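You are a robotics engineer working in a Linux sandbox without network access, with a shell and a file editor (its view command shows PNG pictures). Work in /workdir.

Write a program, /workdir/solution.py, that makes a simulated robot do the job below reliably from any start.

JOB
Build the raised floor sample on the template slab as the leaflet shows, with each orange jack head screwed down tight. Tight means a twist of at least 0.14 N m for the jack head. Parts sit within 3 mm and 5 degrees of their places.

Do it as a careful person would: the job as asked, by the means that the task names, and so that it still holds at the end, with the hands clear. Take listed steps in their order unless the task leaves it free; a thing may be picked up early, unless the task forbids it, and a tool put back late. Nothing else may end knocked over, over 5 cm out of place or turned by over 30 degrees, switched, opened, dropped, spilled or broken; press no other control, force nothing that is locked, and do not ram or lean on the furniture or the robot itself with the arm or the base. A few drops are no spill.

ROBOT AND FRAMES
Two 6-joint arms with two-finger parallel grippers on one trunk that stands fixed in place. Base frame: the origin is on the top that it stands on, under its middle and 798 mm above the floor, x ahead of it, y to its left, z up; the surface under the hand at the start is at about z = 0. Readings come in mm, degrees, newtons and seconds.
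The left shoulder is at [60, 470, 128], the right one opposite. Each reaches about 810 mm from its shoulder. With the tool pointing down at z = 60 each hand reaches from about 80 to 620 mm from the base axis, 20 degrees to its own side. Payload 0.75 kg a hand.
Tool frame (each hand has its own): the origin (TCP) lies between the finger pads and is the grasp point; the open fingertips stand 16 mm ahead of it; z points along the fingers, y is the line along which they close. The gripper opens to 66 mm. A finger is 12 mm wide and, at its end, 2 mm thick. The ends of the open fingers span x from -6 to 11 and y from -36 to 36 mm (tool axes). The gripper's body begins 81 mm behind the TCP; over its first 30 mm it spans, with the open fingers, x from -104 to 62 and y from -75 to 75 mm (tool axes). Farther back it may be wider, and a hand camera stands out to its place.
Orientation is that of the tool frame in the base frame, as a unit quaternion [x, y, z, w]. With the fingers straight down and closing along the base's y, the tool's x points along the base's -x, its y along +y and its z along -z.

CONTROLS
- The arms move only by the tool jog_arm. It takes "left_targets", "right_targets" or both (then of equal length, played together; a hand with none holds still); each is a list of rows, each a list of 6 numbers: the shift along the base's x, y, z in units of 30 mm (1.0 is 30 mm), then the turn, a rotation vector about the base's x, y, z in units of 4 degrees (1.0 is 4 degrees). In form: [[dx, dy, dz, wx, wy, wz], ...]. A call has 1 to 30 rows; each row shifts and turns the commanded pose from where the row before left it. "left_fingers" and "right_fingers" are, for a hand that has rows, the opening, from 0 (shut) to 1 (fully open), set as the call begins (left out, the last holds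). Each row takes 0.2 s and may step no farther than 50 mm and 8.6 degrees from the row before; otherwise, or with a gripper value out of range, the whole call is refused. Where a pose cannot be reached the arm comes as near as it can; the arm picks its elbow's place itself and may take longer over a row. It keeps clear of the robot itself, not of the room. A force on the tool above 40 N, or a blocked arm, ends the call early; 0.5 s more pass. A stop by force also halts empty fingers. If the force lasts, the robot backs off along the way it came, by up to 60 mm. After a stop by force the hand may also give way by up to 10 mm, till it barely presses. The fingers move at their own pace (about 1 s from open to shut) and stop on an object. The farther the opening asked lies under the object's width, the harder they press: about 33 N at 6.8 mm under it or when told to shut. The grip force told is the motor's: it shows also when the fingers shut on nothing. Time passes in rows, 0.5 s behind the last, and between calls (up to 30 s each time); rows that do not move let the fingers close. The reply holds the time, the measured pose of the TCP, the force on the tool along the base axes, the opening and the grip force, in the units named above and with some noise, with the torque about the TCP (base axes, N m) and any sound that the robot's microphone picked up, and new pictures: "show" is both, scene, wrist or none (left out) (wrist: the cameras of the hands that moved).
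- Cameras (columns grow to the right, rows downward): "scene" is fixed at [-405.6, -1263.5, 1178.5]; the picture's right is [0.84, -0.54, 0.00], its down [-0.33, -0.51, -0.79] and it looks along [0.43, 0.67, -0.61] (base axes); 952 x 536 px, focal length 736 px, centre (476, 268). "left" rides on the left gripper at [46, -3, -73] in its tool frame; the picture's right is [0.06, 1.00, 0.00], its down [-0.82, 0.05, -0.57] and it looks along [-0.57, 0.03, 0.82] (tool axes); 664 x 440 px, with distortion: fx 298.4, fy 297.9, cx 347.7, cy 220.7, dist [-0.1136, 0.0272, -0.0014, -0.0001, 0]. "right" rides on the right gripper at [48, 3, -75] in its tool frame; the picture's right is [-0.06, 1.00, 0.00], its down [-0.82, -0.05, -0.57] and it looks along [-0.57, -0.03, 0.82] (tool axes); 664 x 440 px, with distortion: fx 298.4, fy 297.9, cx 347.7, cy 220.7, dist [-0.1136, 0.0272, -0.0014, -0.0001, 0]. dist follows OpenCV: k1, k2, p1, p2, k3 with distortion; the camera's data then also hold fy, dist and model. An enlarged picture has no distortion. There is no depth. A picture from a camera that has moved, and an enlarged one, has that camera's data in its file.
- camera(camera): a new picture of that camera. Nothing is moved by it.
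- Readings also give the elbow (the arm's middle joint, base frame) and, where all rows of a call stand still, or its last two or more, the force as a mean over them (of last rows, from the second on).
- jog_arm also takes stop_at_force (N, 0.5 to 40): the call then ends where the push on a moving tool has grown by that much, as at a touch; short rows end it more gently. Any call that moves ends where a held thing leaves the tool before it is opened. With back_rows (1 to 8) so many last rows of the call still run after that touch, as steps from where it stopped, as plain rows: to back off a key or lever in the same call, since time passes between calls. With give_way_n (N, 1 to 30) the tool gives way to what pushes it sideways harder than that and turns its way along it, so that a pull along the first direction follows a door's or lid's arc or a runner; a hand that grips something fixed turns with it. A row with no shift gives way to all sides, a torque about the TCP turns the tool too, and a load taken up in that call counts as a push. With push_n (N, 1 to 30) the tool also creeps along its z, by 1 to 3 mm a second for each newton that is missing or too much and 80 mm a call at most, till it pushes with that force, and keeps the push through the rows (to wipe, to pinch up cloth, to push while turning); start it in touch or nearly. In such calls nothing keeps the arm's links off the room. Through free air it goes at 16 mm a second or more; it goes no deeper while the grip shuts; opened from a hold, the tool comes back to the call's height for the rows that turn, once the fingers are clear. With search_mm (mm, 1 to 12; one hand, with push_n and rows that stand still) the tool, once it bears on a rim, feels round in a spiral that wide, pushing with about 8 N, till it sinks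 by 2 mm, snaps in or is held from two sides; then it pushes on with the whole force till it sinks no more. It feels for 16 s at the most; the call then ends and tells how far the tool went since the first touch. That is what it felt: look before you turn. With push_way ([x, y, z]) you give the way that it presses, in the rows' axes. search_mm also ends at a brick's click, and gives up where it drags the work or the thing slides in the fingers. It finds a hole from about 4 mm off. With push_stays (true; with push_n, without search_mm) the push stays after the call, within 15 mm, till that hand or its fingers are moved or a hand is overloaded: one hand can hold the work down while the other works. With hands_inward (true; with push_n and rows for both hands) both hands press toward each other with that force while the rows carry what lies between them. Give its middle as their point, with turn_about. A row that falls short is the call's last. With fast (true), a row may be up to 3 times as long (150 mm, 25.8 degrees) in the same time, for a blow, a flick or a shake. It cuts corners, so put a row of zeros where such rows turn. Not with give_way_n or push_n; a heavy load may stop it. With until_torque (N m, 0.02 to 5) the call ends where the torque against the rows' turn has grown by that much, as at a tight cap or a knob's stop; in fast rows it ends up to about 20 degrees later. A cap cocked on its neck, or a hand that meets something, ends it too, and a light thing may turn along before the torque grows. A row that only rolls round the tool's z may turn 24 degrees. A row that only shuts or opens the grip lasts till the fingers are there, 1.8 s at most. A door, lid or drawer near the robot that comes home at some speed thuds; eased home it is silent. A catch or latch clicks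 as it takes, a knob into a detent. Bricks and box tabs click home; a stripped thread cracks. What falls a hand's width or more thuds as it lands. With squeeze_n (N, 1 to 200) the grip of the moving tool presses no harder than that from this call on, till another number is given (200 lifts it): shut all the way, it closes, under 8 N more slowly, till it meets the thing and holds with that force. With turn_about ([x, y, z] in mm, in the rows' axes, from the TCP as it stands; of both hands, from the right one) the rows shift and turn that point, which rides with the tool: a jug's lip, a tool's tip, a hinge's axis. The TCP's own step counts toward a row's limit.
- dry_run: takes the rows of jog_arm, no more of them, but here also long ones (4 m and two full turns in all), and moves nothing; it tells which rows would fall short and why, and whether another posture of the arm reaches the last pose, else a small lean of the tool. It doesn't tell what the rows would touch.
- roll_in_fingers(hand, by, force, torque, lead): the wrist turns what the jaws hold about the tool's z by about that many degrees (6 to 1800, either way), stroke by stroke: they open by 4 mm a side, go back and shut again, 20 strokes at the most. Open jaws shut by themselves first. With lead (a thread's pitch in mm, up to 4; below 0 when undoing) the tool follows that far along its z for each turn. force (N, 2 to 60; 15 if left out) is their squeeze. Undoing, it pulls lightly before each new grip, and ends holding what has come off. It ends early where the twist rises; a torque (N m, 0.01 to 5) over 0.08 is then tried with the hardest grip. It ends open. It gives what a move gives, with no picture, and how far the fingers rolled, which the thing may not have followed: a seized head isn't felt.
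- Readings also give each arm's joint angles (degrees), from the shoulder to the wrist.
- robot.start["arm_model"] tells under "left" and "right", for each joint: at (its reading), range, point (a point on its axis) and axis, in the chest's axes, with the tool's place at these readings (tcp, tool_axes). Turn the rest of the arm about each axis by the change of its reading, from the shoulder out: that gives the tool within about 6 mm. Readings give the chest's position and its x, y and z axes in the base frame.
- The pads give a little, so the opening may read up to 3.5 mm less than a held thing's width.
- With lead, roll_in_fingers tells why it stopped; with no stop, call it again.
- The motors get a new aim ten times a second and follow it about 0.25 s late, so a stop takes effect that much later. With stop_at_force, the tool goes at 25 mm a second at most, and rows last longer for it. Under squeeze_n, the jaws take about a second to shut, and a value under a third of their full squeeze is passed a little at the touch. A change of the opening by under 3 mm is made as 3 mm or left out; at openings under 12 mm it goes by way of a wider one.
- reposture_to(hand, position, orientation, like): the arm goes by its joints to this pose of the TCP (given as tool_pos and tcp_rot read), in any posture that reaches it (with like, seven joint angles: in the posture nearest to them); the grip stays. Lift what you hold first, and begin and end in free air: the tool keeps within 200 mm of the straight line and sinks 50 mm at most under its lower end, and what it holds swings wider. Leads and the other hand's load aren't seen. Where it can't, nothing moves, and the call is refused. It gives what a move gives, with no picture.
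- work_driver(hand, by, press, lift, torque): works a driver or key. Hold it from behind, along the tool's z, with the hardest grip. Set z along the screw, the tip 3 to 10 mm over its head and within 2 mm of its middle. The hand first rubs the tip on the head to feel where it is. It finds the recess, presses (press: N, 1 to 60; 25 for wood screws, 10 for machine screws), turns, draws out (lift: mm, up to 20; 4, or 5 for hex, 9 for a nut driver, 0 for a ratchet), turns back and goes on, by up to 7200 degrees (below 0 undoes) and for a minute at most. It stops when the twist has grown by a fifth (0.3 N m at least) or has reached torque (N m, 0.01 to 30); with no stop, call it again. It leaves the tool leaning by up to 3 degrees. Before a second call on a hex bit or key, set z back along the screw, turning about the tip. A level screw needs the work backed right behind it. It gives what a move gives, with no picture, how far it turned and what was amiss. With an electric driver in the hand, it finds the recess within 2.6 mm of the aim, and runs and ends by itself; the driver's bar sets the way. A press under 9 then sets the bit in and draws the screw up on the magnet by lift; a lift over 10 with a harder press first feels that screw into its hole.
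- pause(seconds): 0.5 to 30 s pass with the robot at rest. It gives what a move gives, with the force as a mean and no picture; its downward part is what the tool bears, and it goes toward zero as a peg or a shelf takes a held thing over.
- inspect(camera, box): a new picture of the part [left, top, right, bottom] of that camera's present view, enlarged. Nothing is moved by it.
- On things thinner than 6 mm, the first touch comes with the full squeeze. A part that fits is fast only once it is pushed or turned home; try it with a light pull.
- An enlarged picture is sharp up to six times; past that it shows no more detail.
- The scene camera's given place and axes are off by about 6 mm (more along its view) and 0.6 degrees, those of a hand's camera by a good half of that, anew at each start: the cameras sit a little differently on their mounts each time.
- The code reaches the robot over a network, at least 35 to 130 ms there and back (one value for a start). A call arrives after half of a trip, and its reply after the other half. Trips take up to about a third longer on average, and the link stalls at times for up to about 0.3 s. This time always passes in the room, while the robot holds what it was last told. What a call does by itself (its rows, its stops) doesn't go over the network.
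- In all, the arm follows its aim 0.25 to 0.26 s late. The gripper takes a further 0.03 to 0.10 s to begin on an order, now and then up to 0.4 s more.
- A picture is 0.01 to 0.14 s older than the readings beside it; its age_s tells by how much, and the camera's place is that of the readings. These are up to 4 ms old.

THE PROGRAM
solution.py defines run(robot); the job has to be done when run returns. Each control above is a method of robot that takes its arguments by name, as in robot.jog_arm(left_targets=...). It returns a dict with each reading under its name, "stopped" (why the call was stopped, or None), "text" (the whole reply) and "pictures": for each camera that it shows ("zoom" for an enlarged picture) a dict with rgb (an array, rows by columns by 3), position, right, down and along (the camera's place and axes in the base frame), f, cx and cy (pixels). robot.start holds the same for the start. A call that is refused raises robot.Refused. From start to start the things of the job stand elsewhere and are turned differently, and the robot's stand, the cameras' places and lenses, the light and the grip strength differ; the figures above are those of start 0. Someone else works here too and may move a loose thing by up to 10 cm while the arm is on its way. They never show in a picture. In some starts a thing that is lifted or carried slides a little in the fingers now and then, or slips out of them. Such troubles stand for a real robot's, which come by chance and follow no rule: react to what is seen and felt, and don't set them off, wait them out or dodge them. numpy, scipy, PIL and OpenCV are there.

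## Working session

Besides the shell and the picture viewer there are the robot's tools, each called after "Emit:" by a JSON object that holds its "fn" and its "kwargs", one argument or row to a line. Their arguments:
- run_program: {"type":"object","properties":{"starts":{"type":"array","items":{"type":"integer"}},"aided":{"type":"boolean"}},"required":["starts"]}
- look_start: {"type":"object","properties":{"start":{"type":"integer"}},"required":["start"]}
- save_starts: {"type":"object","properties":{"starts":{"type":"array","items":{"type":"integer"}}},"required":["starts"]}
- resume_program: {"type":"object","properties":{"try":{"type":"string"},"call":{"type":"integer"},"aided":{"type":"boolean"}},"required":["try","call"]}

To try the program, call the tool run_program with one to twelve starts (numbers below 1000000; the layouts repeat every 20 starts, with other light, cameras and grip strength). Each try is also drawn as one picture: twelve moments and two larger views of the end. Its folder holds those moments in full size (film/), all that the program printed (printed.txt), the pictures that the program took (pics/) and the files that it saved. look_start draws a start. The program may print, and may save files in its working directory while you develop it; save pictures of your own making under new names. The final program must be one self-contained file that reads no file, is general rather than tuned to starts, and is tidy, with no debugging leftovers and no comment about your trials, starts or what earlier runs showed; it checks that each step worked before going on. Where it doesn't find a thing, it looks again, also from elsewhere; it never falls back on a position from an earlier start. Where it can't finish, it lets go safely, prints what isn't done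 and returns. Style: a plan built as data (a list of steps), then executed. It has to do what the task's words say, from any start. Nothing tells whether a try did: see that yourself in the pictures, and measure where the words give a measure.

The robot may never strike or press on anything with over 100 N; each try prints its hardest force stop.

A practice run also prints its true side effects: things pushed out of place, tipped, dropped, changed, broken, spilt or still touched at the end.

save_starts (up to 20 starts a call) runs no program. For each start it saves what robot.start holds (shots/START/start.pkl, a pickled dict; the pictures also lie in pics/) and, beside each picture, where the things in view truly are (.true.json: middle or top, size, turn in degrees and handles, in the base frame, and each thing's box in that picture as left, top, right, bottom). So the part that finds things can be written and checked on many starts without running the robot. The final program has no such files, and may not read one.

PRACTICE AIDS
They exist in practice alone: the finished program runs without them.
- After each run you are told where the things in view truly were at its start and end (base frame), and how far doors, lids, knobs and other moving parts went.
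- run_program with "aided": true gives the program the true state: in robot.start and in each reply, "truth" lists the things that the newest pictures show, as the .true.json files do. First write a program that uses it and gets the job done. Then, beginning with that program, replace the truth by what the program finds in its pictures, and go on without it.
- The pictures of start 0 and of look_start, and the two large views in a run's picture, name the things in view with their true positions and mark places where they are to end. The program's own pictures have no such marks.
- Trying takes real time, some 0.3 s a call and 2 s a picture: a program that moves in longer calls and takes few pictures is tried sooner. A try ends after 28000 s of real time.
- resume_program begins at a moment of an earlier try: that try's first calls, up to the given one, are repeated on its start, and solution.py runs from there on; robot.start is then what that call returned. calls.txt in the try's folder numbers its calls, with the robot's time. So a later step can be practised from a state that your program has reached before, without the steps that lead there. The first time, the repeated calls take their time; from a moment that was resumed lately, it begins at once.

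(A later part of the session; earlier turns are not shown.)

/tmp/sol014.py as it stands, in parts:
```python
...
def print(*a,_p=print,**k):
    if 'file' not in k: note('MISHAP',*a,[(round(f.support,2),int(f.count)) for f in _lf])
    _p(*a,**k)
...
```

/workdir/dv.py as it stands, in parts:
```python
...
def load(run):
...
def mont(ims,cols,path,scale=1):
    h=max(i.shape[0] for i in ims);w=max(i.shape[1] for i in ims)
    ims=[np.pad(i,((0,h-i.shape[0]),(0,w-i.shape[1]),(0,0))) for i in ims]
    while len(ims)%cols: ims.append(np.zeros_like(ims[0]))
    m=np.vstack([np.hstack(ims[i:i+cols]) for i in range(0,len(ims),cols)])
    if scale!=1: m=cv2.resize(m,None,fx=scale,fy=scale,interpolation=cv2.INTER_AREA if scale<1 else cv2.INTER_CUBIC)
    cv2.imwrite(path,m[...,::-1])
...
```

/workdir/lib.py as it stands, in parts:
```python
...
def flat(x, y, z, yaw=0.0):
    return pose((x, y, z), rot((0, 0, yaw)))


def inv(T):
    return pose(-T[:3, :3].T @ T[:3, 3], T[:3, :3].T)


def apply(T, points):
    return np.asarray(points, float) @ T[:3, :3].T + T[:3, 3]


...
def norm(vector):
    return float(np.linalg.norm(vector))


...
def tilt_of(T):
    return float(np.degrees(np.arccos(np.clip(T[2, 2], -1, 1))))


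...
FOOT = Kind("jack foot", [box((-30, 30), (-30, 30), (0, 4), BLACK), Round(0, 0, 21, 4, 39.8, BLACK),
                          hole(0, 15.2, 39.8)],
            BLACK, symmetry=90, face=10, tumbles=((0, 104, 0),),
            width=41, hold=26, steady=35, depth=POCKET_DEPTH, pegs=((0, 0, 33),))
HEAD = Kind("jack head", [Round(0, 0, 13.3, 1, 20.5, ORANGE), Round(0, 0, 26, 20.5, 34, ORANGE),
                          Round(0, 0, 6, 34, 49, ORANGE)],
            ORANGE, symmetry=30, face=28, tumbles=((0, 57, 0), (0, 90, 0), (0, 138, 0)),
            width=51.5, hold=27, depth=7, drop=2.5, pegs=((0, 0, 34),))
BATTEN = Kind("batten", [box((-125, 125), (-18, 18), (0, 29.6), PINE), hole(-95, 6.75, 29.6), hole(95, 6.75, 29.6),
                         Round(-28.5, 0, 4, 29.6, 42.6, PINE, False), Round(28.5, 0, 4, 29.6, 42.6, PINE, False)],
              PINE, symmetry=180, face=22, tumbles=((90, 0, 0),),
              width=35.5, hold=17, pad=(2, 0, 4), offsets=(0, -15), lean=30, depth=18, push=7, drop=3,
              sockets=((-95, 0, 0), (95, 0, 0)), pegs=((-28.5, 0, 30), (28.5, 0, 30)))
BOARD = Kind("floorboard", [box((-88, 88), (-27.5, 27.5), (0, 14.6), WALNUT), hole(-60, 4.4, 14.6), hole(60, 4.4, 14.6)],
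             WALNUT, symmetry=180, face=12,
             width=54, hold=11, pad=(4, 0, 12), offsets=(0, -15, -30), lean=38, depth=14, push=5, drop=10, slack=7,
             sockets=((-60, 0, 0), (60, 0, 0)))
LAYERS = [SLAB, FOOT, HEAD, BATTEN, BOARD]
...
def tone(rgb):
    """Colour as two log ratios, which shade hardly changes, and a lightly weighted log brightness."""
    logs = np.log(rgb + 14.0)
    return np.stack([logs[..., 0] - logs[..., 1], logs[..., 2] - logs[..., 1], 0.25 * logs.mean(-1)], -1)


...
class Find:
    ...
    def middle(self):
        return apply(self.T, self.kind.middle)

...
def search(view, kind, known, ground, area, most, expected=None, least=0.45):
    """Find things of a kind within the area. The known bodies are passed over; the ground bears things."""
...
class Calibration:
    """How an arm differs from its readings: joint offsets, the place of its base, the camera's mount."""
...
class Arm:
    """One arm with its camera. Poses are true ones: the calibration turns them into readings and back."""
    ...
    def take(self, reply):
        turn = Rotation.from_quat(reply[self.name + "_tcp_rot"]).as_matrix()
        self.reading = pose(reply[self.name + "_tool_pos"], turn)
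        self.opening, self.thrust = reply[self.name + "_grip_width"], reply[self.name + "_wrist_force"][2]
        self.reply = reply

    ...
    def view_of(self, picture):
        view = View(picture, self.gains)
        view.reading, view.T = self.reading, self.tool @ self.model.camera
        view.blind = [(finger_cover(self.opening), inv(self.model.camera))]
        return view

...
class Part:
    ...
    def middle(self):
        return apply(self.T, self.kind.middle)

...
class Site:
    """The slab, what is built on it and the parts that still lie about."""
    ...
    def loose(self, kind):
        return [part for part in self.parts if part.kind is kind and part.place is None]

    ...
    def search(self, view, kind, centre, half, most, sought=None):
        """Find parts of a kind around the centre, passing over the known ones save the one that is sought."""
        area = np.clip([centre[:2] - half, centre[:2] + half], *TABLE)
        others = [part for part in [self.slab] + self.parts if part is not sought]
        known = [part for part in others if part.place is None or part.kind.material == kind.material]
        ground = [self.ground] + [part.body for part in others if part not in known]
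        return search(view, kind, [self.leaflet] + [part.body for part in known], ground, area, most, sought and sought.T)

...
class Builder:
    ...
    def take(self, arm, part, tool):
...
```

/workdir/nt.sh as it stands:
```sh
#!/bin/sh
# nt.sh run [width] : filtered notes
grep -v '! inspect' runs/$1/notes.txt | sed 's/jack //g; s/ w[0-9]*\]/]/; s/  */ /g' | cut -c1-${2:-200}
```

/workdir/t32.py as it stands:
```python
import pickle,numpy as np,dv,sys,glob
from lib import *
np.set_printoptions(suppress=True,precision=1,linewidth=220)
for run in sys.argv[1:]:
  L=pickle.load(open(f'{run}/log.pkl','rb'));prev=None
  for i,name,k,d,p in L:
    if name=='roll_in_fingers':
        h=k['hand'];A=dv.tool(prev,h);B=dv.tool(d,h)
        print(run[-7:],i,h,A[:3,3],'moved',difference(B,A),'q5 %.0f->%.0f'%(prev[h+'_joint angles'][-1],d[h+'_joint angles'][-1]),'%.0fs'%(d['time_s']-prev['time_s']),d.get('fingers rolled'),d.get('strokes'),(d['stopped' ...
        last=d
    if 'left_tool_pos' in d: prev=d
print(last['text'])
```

```bash
cd /workdir; for s in 40 43 47 51 52 53 55 58; do tail -1 runs/014_start$s/notes.txt; done; grep -h twist: runs/014_start*/notes.txt | head -0; grep -h '  twist' runs/014_start*/notes.txt | cut -c1-260; python3 t32.py runs/014_start47 runs/014_start55 runs/014_start58 | grep '^start' | cut -c1-200
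```

```text
[638 t1352 w1963] END
[633 t1280 w1832] END
[314 t738 w909] END
[591 t1322 w1864] END
[630 t1428 w2098] END
[639 t2014 w3014] END
[423 t1011 w1319] END
[815 t1458 w2331] END
[270 t448 w703]   twist 0.0:0.04 0.5:-0.11 1.4:-0.24 2.2:-0.28 4.0:-0.23 5.4:-0.29 7.0:-0.29 8.3:-0.28 10.1:-0.22 11.6:-0.26 13.5:-0.22 15.3:-0.18 16.5:-0.14 20.9:-0.16 25.0:-0.08 29.1:-0.04 33.5:-0.05
[245 t454 w712]   twist 0.0:-0.06 0.3:-0.14 1.5:-0.32 2.6:-0.29 4.2:-0.28 5.9:-0.26 7.4:-0.29 8.6:-0.29 10.1:-0.26 11.9:-0.29 13.4:-0.25 15.0:-0.22 16.7:-0.23 21.0:-0.15 25.2:-0.12 29.4:-0.11 33.8:0.00
[245 t438 w684]   twist 0.0:-0.01 0.2:-0.15 1.1:-0.22 2.2:-0.32 3.9:-0.24 5.6:-0.33 6.6:-0.28 8.3:-0.28 10.2:-0.24 11.5:-0.26 12.8:-0.21 14.6:-0.21 16.4:-0.20 20.4:-0.18 24.9:-0.09 28.9:-0.08 33.2:-0.06
[244 t455 w726]   twist 0.0:0.01 0.2:-0.21 0.8:-0.27 2.4:-0.30 4.1:-0.32 5.3:-0.28 7.0:-0.31 8.8:-0.27 10.3:-0.29 11.9:-0.26 13.5:-0.20 15.3:-0.20 16.8:-0.19 21.1:-0.13 25.4:-0.14 29.2:-0.08 33.3:-0.11
[243 t445 w701]   twist 0.0:0.00 0.3:-0.13 1.1:-0.26 2.3:-0.28 3.8:-0.28 5.0:-0.30 6.8:-0.30 8.6:-0.23 9.8:-0.27 11.8:-0.19 13.4:-0.21 14.9:-0.20 16.2:-0.19 20.9:-0.15 25.2:-0.07 29.8:-0.01 33.5:-0.03
[244 t448 w722]   twist 0.0:-0.01 0.5:-0.16 1.4:-0.26 2.8:-0.30 4.4:-0.24 5.8:-0.24 7.3:-0.27 8.8:-0.27 10.4:-0.24 12.2:-0.22 13.8:-0.19 15.3:-0.17 16.8:-0.17 21.1:-0.11 25.5:-0.07 29.5:-0.02 33.4:-0.05
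[266 t454 w712]   twist 0.0:-0.02 0.4:-0.14 1.3:-0.24 2.3:-0.26 3.7:-0.31 5.4:-0.29 6.9:-0.29 8.3:-0.25 10.4:-0.25 11.6:-0.22 13.0:-0.21 14.8:-0.22 16.2:-0.19 20.7:-0.16 24.9:-0.13 29.0:-0.09 33.3:-0.06
start47 210 right [406.9 -79.8  82.1] moved [  1.2  -0.1   9.3  -0.4   5.1 171.2] q5 -40->149 67s 640.0 4  w 65.9 [-1.5, -2.7, 0.1] [0.0, -0.03, 0.01]
start47 216 right [406.3 -79.9  73.9] moved [-1.5  2.7  7.1  0.1  0.2 -6.5] q5 149->156 80s 720.0 4  w 65.9 [-4.5, -4.1, -0.9] [0.06, -0.1, 0.0]
start47 223 right [408.2 -79.5  78.1] moved [ 6.8 -4.2 -2.6  0.2 -0.2 -5.8] q5 155->160 71s 720.0 5  w 65.9 [1.2, 2.4, 1.3] [0.01, 0.03, -0.01]
start47 230 right [407.6 -79.8  74.1] moved [  2.6  -0.5 -11.3  -0.    5.6 145.9] q5 161->15 76s 212.0 4 the twist at the wrist ro w 65.9 [2.1, 1.6, 0.3] [-0.07, 0.09, -0.03]
start47 237 right [407.4 -80.5  74.3] moved [ 1.7  0.7 -1.4 -0.   1.1 40.3] q5 15->-25 25s 140.0 2 the grip shut on nothing w 0.0 [-1.3, -2.8, 0.3] [0.02, -0.06, -0.01]
start47 245 right [408.  -79.   74.5] moved [ 0.  -1.4 -3.8 -0.6  0.2 -0. ] q5 -25->-25 4s 0.0 0 the jaws are shut, and ho w 0.8 [-2.9, -1.3, 0.1] [0.01, -0.03, 0.03]
start47 253 right [406.9 -80.3  73.6] moved [ 0.4  1.   0.9  0.3 -0.2  0.2] q5 -25->-25 4s 0.0 0 the jaws are shut, and ho w 0.0 [-0.2, -0.6, 0.5] [0.05, -0.08, -0.01]
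start47 260 right [406.7 -80.4  71.1] moved [ 0.2 -1.7  0.1 -0.3  0.  -0. ] q5 -25->-25 4s 0.0 0 the jaws are shut, and ho w 0.0 [-1.2, -0.4, -0.7] [0.09, -0.11, -0.02]
start47 268 right [407.5 -80.5  74.9] moved [ 0.4  0.9  0.   0.   0.2 -0. ] q5 -25->-25 4s 0.0 0 the jaws are shut, and ho w 0.0 [-1.1, -3.0, -1.0] [0.08, -0.06, 0.02]
start47 274 right [406.1 -79.9  70.6] moved [ 0.5  0.   1.   0.5 -0.3  0.2] q5 -25->-26 4s 0.0 0 the jaws are shut, and ho w 0.0 [4.7, 5.6, -0.6] [-0.05, 0.12, -0.03]
start55 204 right [ 403.4 -122.    85.9] moved [ -0.4   0.2  13.7   1.2  -6.1 173.2] q5 -42->145 53s 720.0 4  w 65.9 [-2.1, -2.1, -0.6] [0.16, -0.08, 0.02]
start55 211 right [ 402.7 -124.7   76.4] moved [ 0.9  2.3  6.4  0.6 -1.5 51.2] q5 145->94 48s 315.0 4 the twist at the wrist ro w 65.9 [1.1, 1.1, 1.2] [-0.1, 0.07, 0.0]
start55 218 right [ 402.6 -123.9   77.1] moved [ 0.3  0.7 -0.3  0.1  0.3 -4.6] q5 94->98 12s 0.0 2 the twist at the wrist ro w 65.0 [-2.7, -0.7, -1.0] [0.08, -0.14, 0.03]
start55 255 right [ 403.2 -122.8   75.4] moved [ -1.2  -1.4   0.3  -0.6   1.7 -33.4] q5 -42->-9 14s 18.0 2 the twist at the wrist ro w 64.5 [-1.9, -2.2, -0.4] [0.06, -0.08, -0.01]
start55 262 right [ 402.  -123.9   72.6] moved [-0.2 -0.4 -0.4 -0.3  0.5 -5.9] q5 -9->-3 13s 0.0 2 the twist at the wrist ro w 65.9 [-1.9, -1.9, -0.2] [0.07, -0.14, 0.03]
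start55 301 right [ 281.7 -122.8   84.5] moved [-0.8  1.1 -1.7  1.6 -2.  92.3] q5 0->-92 61s 720.0 6  w 65.9 [-1.3, -2.6, -1.0] [0.03, -0.06, 0.02]
start55 307 right [ 281.7 -122.9   77.6] moved [  -0.2    0.4   -3.6   -2.6    4.8 -140.1] q5 -92->48 29s 368.0 4 the twist at the wrist ro w 65.9 [-0.5, 0.2, -0.3] [0.08, -0.03, -0.01]
start55 313 right [ 281.7 -122.5   72.4] moved [-1.2 -0.2 -1.6 -0.5  0.2 -5.5] q5 48->54 13s 0.0 2 the twist at the wrist ro w 65.9 [-0.1, -0.5, -0.1] [0.04, -0.01, -0.03]
start55 366 left [400.9  57.   86.2] moved [   2.5   -3.6    6.7    5.2   -4.1 -102.8] q5 -40->-142 74s 720.0 6  w 65.7 [3.0, -3.7, -0.3] [0.1, 0.02, 0.01]
start55 373 left [401.4  57.4  79.6] moved [ -1.2  -3.7  36.3  -6.4   4.4 142.4] q5 -142->0 40s 190.0 2 the force on the tool cha w 65.9 [-4.0, 4.4, -1.4] [-0.12, -0.04, 0.01]
start55 378 left [402.   57.2  73.9] moved [  13.9   -3.7   16.3    8.6   -4.9 -172.3] q5 0->-173 65s 396.0 5  w 65.9 [-0.5, 0.2, 0.4] [0.0, 0.04, 0.0]
start55 385 left [400.9  56.9  75.5] moved [  5.   -4.4  34.3  -8.3   6.  172.5] q5 -172->1 57s 340.0 3 the force on the tool cha w 65.9 [0.6, -1.7, 1.6] [-0.15, 0.03, 0.01]
start58 226 right [ 403.2 -130.5   86.2] moved [   0.6    3.9   -3.3  -10.3    5.7 -177.8] q5 -44->135 44s 720.0 5  w 66.0 [-3.6, -3.2, -1.3] [0.03, -0.08, 0.0]
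start58 233 right [ 404.  -130.4   77.3] moved [ 0.5  1.4  0.1  2.9 -0.9 46.8] q5 134->88 39s 329.0 4 the twist at the wrist ro w 65.5 [-1.1, -0.3, -0.9] [0.06, -0.09, -0.03]
start58 240 right [ 404.3 -129.2   76.2] moved [ 0.   0.4 -2.8 -0.3  0.  -4.3] q5 88->92 13s 0.0 2 the twist at the wrist ro w 65.5 [0.8, 2.2, 0.6] [-0.07, 0.06, 0.04]
start58 275 right [ 403.9 -129.3   75.4] moved [ 1.   0.3 -0.6  1.  -1.5 24.3] q5 -45->-69 15s 34.0 2 the twist at the wrist ro w 66.0 [1.7, 2.0, 1.0] [-0.1, 0.09, 0.04]
start58 281 right [ 404.2 -130.5   74.5] moved [ 0.1  0.8 -2.3 -0.2 -0.  -6.7] q5 -69->-62 13s 4.0 2 the twist at the wrist ro w 66.0 [-1.3, -1.6, -2.1] [0.09, -0.08, -0.01]
start58 373 right [ 283.6 -130.1   85.4] moved [ 0.9  0.8 -1.9 -0.3  0.2  1.8] q5 -2->-4 54s 720.0 6  w 66.0 [-0.8, 0.0, 0.6] [-0.01, 0.01, -0.01]
start58 379 right [ 282.4 -130.6   75.6] moved [  2.    1.6  -2.3  -1.5   0.6 -15.2] q5 -4->11 38s 365.0 5 the twist at the wrist ro w 65.5 [-0.1, -0.3, -0.4] [0.02, -0.02, -0.01]
start58 386 right [ 283.5 -130.4   72.9] moved [ -0.9  -0.5  -0.2  -1.3   0.  -11.9] q5 12->24 14s 5.0 2 the twist at the wrist ro w 66.0 [0.0, 0.1, 0.0] [0.03, 0.0, -0.04]
start58 426 left [404.5  64.6  84.5] moved [   0.4   -0.4   14.3   -1.2   -2.  -111.9] q5 -37->-149 66s 383.0 5  w 66.0 [-1.2, 2.3, -0.2] [-0.05, -0.08, -0.02]
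start58 431 left [403.9  65.8  77.5] moved [-0.9 -1.2  9.2  0.1 -0.1  1.4] q5 -149->-147 65s 438.0 4  w 65.5 [2.5, -2.1, -0.1] [-0.03, 0.03, 0.01]
start58 438 left [404.9  64.7  76.4] moved [ 0.5 -1.  14.3  0.8 -0.1  0.4] q5 -148->-147 60s 124.0 3  w 66.0 [-0.8, 0.6, -0.4] [-0.1, -0.05, 0.03]
start58 445 left [405.4  65.7  79.1] moved [-1.3 -3.1  9.  -0.1  2.2 87. ] q5 -147->-60 35s 133.0 3 the twist at the wrist ro w 65.8 [0.0, -0.5, 0.8] [0.09, 0.02, -0.03]
start58 450 left [404.3  65.7  73.1] moved [ 1.3  0.2 -2.4 -0.  -0.1 -5.8] q5 -60->-66 14s 0.0 2 the twist at the wrist ro w 66.0 [1.8, -1.1, -0.2] [0.05, 0.02, 0.01]
```

```bash
cd /workdir; for n in 13 7 11 17 12 3 5 15 18 10 14 1 6 8 9 16 19 2 4; do echo $n $(grep -c 'MISHAP\|MOCK' mock/$n/notes.txt) $(grep END mock/$n/notes.txt) $(head -c 150 /tmp/m$n.txt); done
```

```text
13 0 [542 t1065 w99] END
7 0 [543 t1056 w132] END
11 0 [542 t1059 w198] END
17 0 [542 t1056 w88] END
12 0 [543 t1057 w90] END
3 0 [567 t1085 w90] END
5 0 [543 t1057 w81] END
15 0 [543 t1062 w89] END
18 0 [566 t1083 w88] END
10 0 [567 t1088 w85] END
14 0 [567 t1083 w85] END
1 0 [542 t1055 w82] END
6 10 [463 t972 w87] END no hand can take the batten no hand can take the batten no hand can take the batten no hand can take the batten no hand can take the batten no hand ca
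8 0 [543 t1054 w87] END
9 0 [542 t1055 w94] END
16 0 [543 t1061 w92] END
19 0 [543 t1061 w90] END
2 0 [543 t1061 w85] END
4 0 [543 t1052 w87] END
```

View /workdir/runs/014_start58/film.png

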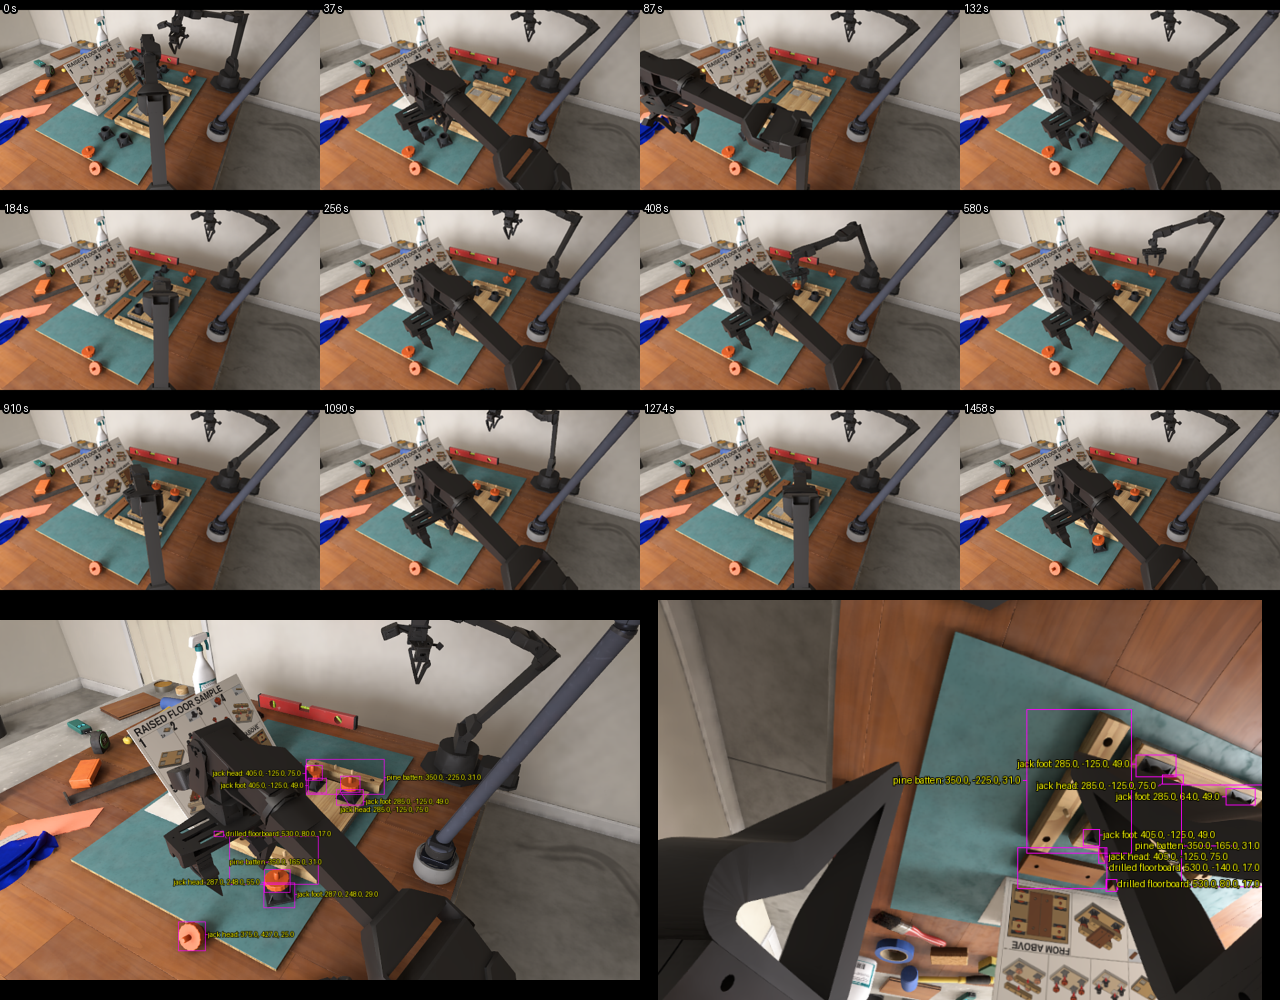

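```bash
cd /workdir; ./nt.sh 014_start58 200 | sed -n '/STEP 10/,/STEP 12/p' | grep -v 'refit\|search [fb]' | head -42; echo; ./nt.sh 014_start55 200 | sed -n '/STEP 9/,$p' | grep -v 'refit\|search' | head -24;  ./nt.sh 014_start55 200 | grep cal
```

```text
[419 t769] STEP 10 screw head at (60, 95)
[419 t769] reaching left [421.9 56.2 89.4 180. 90. ]
[421 t771] locate [(0.73, 224)] slab [359.8 -37.9 35. 0. -1.1] corr [ 0.1 0.2 -0.4 -0.2 0.1 -0. ]
[421 t771] measured True head [ 60.5 95.1 26.7 0.7 -119.5]
[425 t776] down [-0.2 -0.3 -0.3 -0.2 -0.2 0.1] F 0.9
[426 t841] ! roll_in_fingers None {'fingers rolled': 383.0, 'strokes': 5}
[430 t845] down [-0.8 1. -3. -0.1 -0.2 -0.1] F 1.6
[431 t910] ! roll_in_fingers None {'fingers rolled': 438.0, 'strokes': 4}
[437 t916] down [ 0.1 -0.2 0.8 -0.2 0. 0.2] F 1.4
[438 t977] ! roll_in_fingers None {'fingers rolled': 124.0, 'strokes': 3}
[444 t983] down [ 0.7 0.8 4.8 -0.3 -0.3 -0.1] F -0.3
[445 t1017] ! roll_in_fingers the twist at the wrist rose to the torque asked for {'fingers rolled': 133.0, 'strokes': 3}
[449 t1022] down [-0.5 0.9 0.3 -0.2 -0.1 0.1] F 1.5
[450 t1035] ! roll_in_fingers the twist at the wrist rose to the torque asked for {'fingers rolled': 0.0, 'strokes': 2}
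[453 t1039] locate [(0.75, 256)] slab [359.5 -37.9 35. 0. -1.1] corr [ 0.1 0.2 -0.4 -0.2 0.1 -0. ]
[453 t1039] measured True head [ 60.8 96.8 15.5 2.3 -119.5]
[453 t1039] STEP 11 set head at (-60, 95)
[453 t1039] way 0.25 left [401. 399. 9.8 54. 94.2] lean 0.0 0.0 yaw 60 -61 grip [ 0. 0. 27.] leeway 42.59 43.42
[453 t1039] righting 8.03 left lean 15.0 39.02
[455 t1045] search head 
[455 t1045] refind
[457 t1050] search head 
[459 t1053] search head 
[459 t1053] MISHAP a head isn't where it was [(0.52, 27), (0.35, 16)]
[463 t1059] search head 
[465 t1061] search head 0.54(0.67) [399. 418. 25.] t56
[467 t1064] search head 
[469 t1066] search head 
[472 t1072] search head 
[474 t1074] search head 
[476 t1077] search head 
[478 t1080] search head 
[478 t1080] has 4 batten [369. 156.] t1 | rboard [ 542. -152.] t0 | batten [ 361. -233.] t1 | rboard [547. 67.] t0
[480 t1082] search head 
[482 t1085] search head 0.60(0.71) [ 403. -134. 96.] t4
[484 t1088] search head 
[486 t1090] search head 
[488 t1095] search head 
[490 t1098] search head 
[493 t1104] search head 0.63(0.72) [419. 74. 102.] t6
[495 t1107] search head 0.70(0.80) [400. 419. 24.] t53 | 0.60(0.72) [409. 56. 96.] t5
[497 t1109] search head 

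[316 t650] STEP 9 set head at (60, 95)
[316 t650] way 0.25 left [429. 232.7 12.2 0.9 0. ] lean 0.94 0.0 yaw -30 -121 grip [ 0. 0. 27.] leeway 44.26 27.8
[323 t661] down [-0.4 0.1 -0. -0.1 0. -0.1] F 2.0
[325 t664] took 51.0 29.8
[327 t668] held True [-1.5 0.1 -0.2 0.5 3.2 0.1] w 51.0
[327 t668] locate [(0.74, 152)] slab [347.3 -33.4 35. 0. -0.7] corr [-0.2 0.1 -0.2 -0.1 -0.1 0. ]
[338 t678] lower 6.65 0.6,0.5,35.6,-0.1:1 0.3,1.0,19.6,0.2:-0 0.2,0.6,13.2,0.0:-0 0.2,0.7,11.2,0.1:0 -0.7,-0.5,9.2,0.0:-1 -0.6,-0.4,8.2,-0.0:-0 -0.1,-1.1,8.2,-0.1:0 -0.5,-0.7,6.9,-0.0:2 -0.5,-0.7,6.7,
[341 t680] held True [-0. 0. -0. 0.1 0.1 0. ] w 51.0
[341 t680] locate [(0.73, 155)] slab [347.5 -33.5 35. 0. -0.8] corr [-0.2 -0. -0.6 0. -0.1 -0. ]
[353 t690] lower 0.09 -1.1,0.9,35.5,-0.2:-2 0.3,-0.9,29.6,-0.0:2 0.9,0.4,19.2,0.1:0 0.9,0.1,12.5,0.1:0 0.2,1.1,5.4,0.0:-0 0.1,1.1,3.8,0.0:-1 0.1,1.4,2.0,0.0:-1 -0.2,1.4,0.8,0.0:-0 0.2,0.9,0.8,0.0:1 0.
[357 t694] locate [(0.72, 158)] slab [347.4 -33.4 35. 0. -0.8] corr [-0.1 0.1 0.3 -0.1 -0.1 0. ]
[357 t694] measured True head [ 60. 96.1 27.4 0.7 -119.6]
[357 t694] STEP 10 screw head at (60, 95)
[357 t694] reaching left [409.1 61.9 89.4 180. 90. ]
[359 t696] locate [(0.71, 202)] slab [347.6 -33.4 35. 0. -0.7] corr [ 0.1 0. -0.5 -0. 0.1 -0. ]
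[359 t696] measured True head [ 60.5 95.7 26.7 0.6 -119.6]
[365 t702] down [-0.4 0.5 1.4 -0.2 -0.1 -0.1] F -1.6
[366 t776] ! roll_in_fingers None {'fingers rolled': 720.0, 'strokes': 6}
[372 t782] down [ 0.1 0.9 2.8 -0.1 -0.1 0.4] F 0.8
[373 t822] ! roll_in_fingers the force on the tool changed by as much as was asked; the commanded pose is now the measured one {'fingers rolled': 190.0, 'strokes': 2}
[377 t826] down [ 0.7 0.7 -0.7 0.1 -0.1 0.4] F 1.7
[378 t892] ! roll_in_fingers None {'fingers rolled': 396.0, 'strokes': 5}
[384 t898] down [-0.4 0.4 2.8 -0.4 -0.3 0.2] F 0.1
[385 t954] ! roll_in_fingers the force on the tool changed by as much as was asked; the commanded pose is now the measured one {'fingers rolled': 340.0, 'strokes': 3}
[34 t67] cal right [-0. -0.2 -0.4 -2.1 1.3 -3.3 0.5 0.4 -1.1 -0.2 0.3 -0. -1.3 1.9 1.4 -0. 0.3 0.2] n 7 slab [347.7 -33.9 35. 0. -0.7]
[34 t67] cal left [-0. 0.1 -0.1 -0.8 3. -0.7 18.9 0.8 -0.7 -0.1 0.1 -0.5 -3.9 1. -7.1 -0.1 0.1 0.1] n 7 slab [347.7 -33.9 35. 0. -0.7]
```

```bash
cd /workdir; python3 - <<'E'
import dv
L,P=dv.load('runs/014_start58')
ims=[p['rgb'] for p in P if p['n'] in (455,457,459,465,467,495)]
dv.mont(ims,3,'/tmp/a.png',0.7)
E
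./nt.sh 014_start58 170 | sed -n '/\[501 /,$p' | grep -v 'refit\|search [fb]' | head -14; grep -h reaching runs/014_start5[23]/notes.txt | cut -c1-90
```

```text
[501 t1117] search head 
[503 t1119] search head 
[503 t1119] has 5 batten [369. 156.] t1 | rboard [ 542. -152.] t0 | batten [ 361. -233.] t1 | rboard [547. 67.] t0 | k head [419. 74.] t6
[503 t1119] way 0.35 left [418. 76.3 77.5 6.3 0.1] lean 2.12 7.5 yaw -60 -61 grip [ 0. 0. 27.] leeway 32.59 48.07
[505 t1123] search head 
[505 t1123] refind
[507 t1125] search head 0.45(0.50) [416. 68. 96.] t6
[509 t1128] search head 0.61(0.78) [423. 62. 89.] t9
[509 t1128] way 0.43 left [422.5 66.7 63.9 9.9 -0. ] lean 2.5 7.5 yaw -90 -61 grip [ 0. 0. 27.] leeway 23.63 48.07
[511 t1130] search head 0.59(0.80) [422. 57. 77.] t7
[511 t1130] way 0.39 left [422.5 59.9 51.9 7.1 -0.2] lean 0.53 7.5 yaw -90 -61 grip [ 0. 0. 27.] leeway 27.98 48.07
[513 t1131] search head 0.58(0.79) [422. 56. 76.] t4
[518 t1136] down [ 0. 0.7 0.8 -0.2 -0.2 0.1] F 0.6
[520 t1139] took 51.0 31.5
[200 t290 w585]   reaching right [ 412.8 -173.    89.2  180.   -90. ]
[246 t458 w729]   reaching right [ 412.  -173.9   78.   180.   -90. ]
[292 t534 w795]   reaching right [ 291.5 -174.2   89.5  180.  -120. ]
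[388 t726 w999]   reaching left [412.   17.3  88.9 177.  120. ]
[462 t1100 w1450]   reaching left [291.2  17.1  89.3 180.  120. ]
[198 t287 w557]   reaching right [ 403.9 -226.9   89.1  180.   -90. ]
[245 t448 w702]   reaching right [ 403.3 -227.5   77.1  180.   -90. ]
[289 t520 w769]   reaching right [ 282.6 -226.6   89.   180.  -120. ]
[338 t674 w923]   reaching right [403.3 -35.9  88.8 180.   90. ]
[400 t1348 w1769]   reaching right [403.5 -34.8  78.3 180.  120. ]
[450 t1494 w2035]   reaching left [283.7 -35.5  88.9 178.5 120. ]
[461 t1569 w2161]   reaching left [283.8 -35.8  88.7 178.5  90. ]
[464 t1576 w2172]   reaching left [283.8 -35.8  88.7 178.5 150. ]
```

View /tmp/a.png

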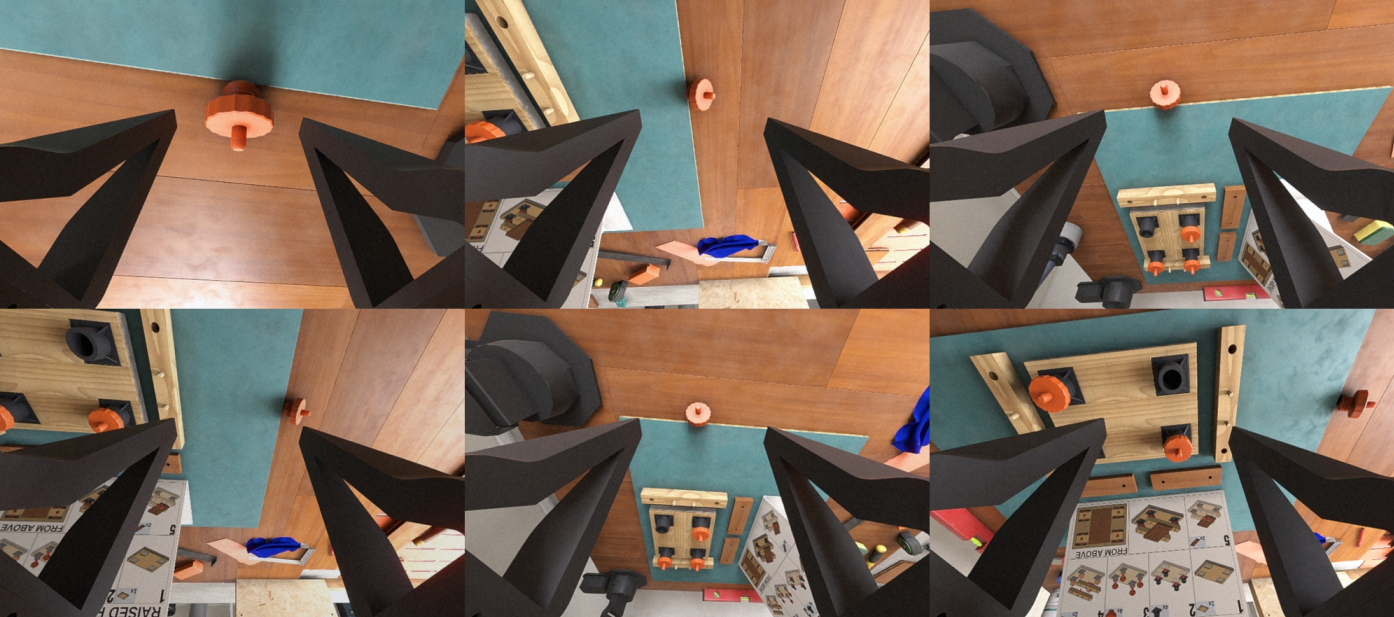

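```bash
cd /workdir; cat > t40.py <<'E'
# offline detector test on the survey pictures of real runs
import sys,dv,pickle,json,glob,time,numpy as np
import lib; from lib import *
np.set_printoptions(suppress=True,precision=2,linewidth=220)
K={'jack foot':FOOT,'jack head':HEAD,'pine batten':BATTEN,'drilled floorboard':BOARD}
def setup(run,step=1):
    L,P=dv.load(run);S=pickle.load(open(run+'/snaps.pkl','rb'));s=S[step]
    class R: pass
    r=R();r.start=dict(L[0][3]);r.start['pictures']={h:dv.pic(f'{run}/pics/000_{h}.png') for h in('left','right')}
    arms={}
    for h,(v,m,aim,g,lens) in zip(('right','left'),s['arms']):
        a=Arm(r,h);a.mount=m;a.model=Calibration(v,a.shoulder,m);a.gains=g;arms[h]=a
    site=Site(s['ground']);site.slab.T=s['slab'];site.parts=[Part(LAYERS[p[0]],p[1],place=p[3] if len(p)>3 else p[2]) for p in s['parts']]
    return L,P,S,arms,site
def view(arms,p):
    a=arms[p['cam']];a.take(p['read']);return a.view_of(p)
def truth(run,site):
    n=int(run.split('start')[1])%20
    t=json.load(open('shots/%d/pics/000_scene.true.json'%n));t=t if isinstance(t,list) else t['things']
    c=[e for e in t if e['name']=='template slab'][0]['centre'];M=site.slab.T@inv(flat(c[0],c[1],35))
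    return [(K[e['name']],apply(M,e['centre']),e['tilt']) for e in t if e['name'] in K]
if __name__=='__main__':
  kinds=[k for k in LAYERS if k.name[-4:] in sys.argv[1].split(',')];alls=[];fp=[]
  for run in sorted(glob.glob('runs/01[4-9]_*')):
    L,P,S,arms,site=setup(run);T=truth(run,site);c0=S[1]['call']
    ps=[p for p in P if p['n']>c0][:8]
    for k in kinds:
        tr=[t for t in T if t[0] is k];tab=np.zeros((len(tr),8));false=[]
        for j,p in enumerate(ps):
            v=view(arms,p)
            for f in site.search(v,k,v.eye+60*v.T[:3,2],380,4):
                d=[norm((f.middle-t[1])[:2]) for t in tr];i=int(np.argmin(d))
                if d[i]<28: tab[i,j]=max(tab[i,j],f.score*(1 if abs(tilt_of(f.T)-tr[i][2])<25 or k is FOOT and tr[i][2]>30 else .999))
                elif f.score>.5: false.append(round(f.score,2))
        srt=-np.sort(-tab,axis=1)[:,:3];alls+=list(srt);fp+=false
        print(run[-2:],k.name[-4:],' | '.join('%s%s'%(' '.join('%2d'%(100*x) for x in r),'T' if t[2]>30 else 'B' if t[1][2]<k.middle[2]+6 else ' ') for r,t in zip(srt,tr)),'false',false,flush=True)
  alls=np.array(alls);print('mean',alls.mean(0),'min',alls.min(0),'fp',len(fp))
E
cat > t41.py <<'E'
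from t40 import *
L,P,S,arms,site=setup('runs/014_start58',11)
part=site.loose(HEAD)[0]
for p in P:
    if p['n'] in (455,457,459,465,467,469,495):
        v=view(arms,p)
        if p['n']==455:
            for x,y in[(340,160),(300,160),(340,135),(340,118),(250,170),(420,190),(350,290),(340,430),(340,195)]: print(v.image[y,x].round(),tone(v.image[y,x]))
        print(p['n'],[(round(f.likeness,2),round(f.support,2),f.middle.round(),round(tilt_of(f.T))) for f in site.search(v,HEAD,part.middle,130,3,part)])
E
export OMP_NUM_THREADS=1; python3 t41.py; time python3 t40.py head
```

```text
[228. 142. 108.] [ 0.43 -0.25  1.28]
[177.  75.  34.] [ 0.76 -0.62  1.13]
[111.  49.  27.] [ 0.68 -0.43  1.06]
[101.  45.  26.] [ 0.67 -0.39  1.04]
[76. 45. 29.] [ 0.43 -0.3   1.03]
[159. 101.  68.] [ 0.4  -0.35  1.19]
[184. 135. 111.] [ 0.28 -0.17  1.26]
[240. 220. 218.] [ 0.08 -0.01  1.37]
[183.  65.  30.] [ 0.92 -0.59  1.12]
455 [(0.38, 0.52, array([398., 418.,  27.]), 54), (0.52, 0.35, array([398., 408.,  21.]), 89)]
457 [(0.21, 0.52, array([399., 418.,  22.]), 54)]
459 [(-0.07, 0.35, array([398., 418.,  26.]), 54)]
465 [(0.51, 0.68, array([399., 418.,  25.]), 57), (0.49, 0.63, array([399., 419.,  25.]), 55)]
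467 [(-0.15, 0.29, array([399., 419.,  25.]), 54)]
469 [(0.22, 0.49, array([399., 418.,  20.]), 54)]
495 [(0.7, 0.82, array([399., 418.,  25.]), 53), (0.7, 0.8, array([400., 420.,  24.]), 54)]
40 head 82 73 60B | 72 71 71T | 76 61  0B | 84 79 70  false []
43 head 82 81 80  | 70 68 61T | 84 80 77  | 82 79 77  false []
47 head 81 80 76  | 85 81 74  | 83 81 76  | 83 81 76  false [0.5]
51 head 77 73 69  | 82 80 76  | 84 82 80  | 81 81 75  false []
52 head 83 81 75  | 81 75 75  | 83 82 73  | 81 80 66  false [0.5]
53 head 81 78 75  | 82 77 75  | 79 75 63B | 82 80 72  false []
55 head 71  0  0B | 84 80 74  | 84 80 78  | 80 79 76  false []
58 head 52  0  0T | 85 79 72  | 79 74 69  | 82 79 75  false []
mean [0.8  0.73 0.67] min [0.52 0.   0.  ] fp 2
real	0m22.167s
user	0m21.401s
sys	0m0.355s
```

```bash
cd /workdir && ls && wc -l src/* && cat build.sh mk.sh
```

```text
build.sh
cal003.pkl
cal006.pkl
devhead.py
devtail.py
dv.py
kin_probe.py
lib.py
loc0.pkl
mk.sh
mock
mock.py
nt.sh
pics
probe_lib.py
runs
shots
sight.pkl
solution.py
src
src_013
src_014
src_old
start0
t1.py
t10.py
t11.py
t12.py
t13.py
t14.py
t15.py
t16.py
t17.py
t18.py
t19.py
t2.py
t20.py
t21.py
t22.py
t3.py
t30.py
t31.py
t32.py
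t33.py
t4.py
t40.py
t41.py
t5.py
t6.py
t7.py
t8.py
t9.py
v
x0.py
x1.py
x2.py
x3.py
x4.py
x5.py
x_twist.py
   95 src/a_geom.py
  103 src/b_solid.py
  101 src/c_parts.py
  169 src/d_fit.py
  140 src/d_search.py
  261 src/e_arm.py
  110 src/f_site.py
  161 src/g_plan.py
  432 src/h_job.py
 1572 total
#!/bin/bash
cd /workdir; cat src/*.py > lib.py
#!/bin/sh
# mk.sh [extra.py ...] -> solution.py (program + dev harness)
./build.sh; cat lib.py devtail.py "$@" > solution.py; python3 -c "import ast;ast.parse(open('solution.py').read())"
```

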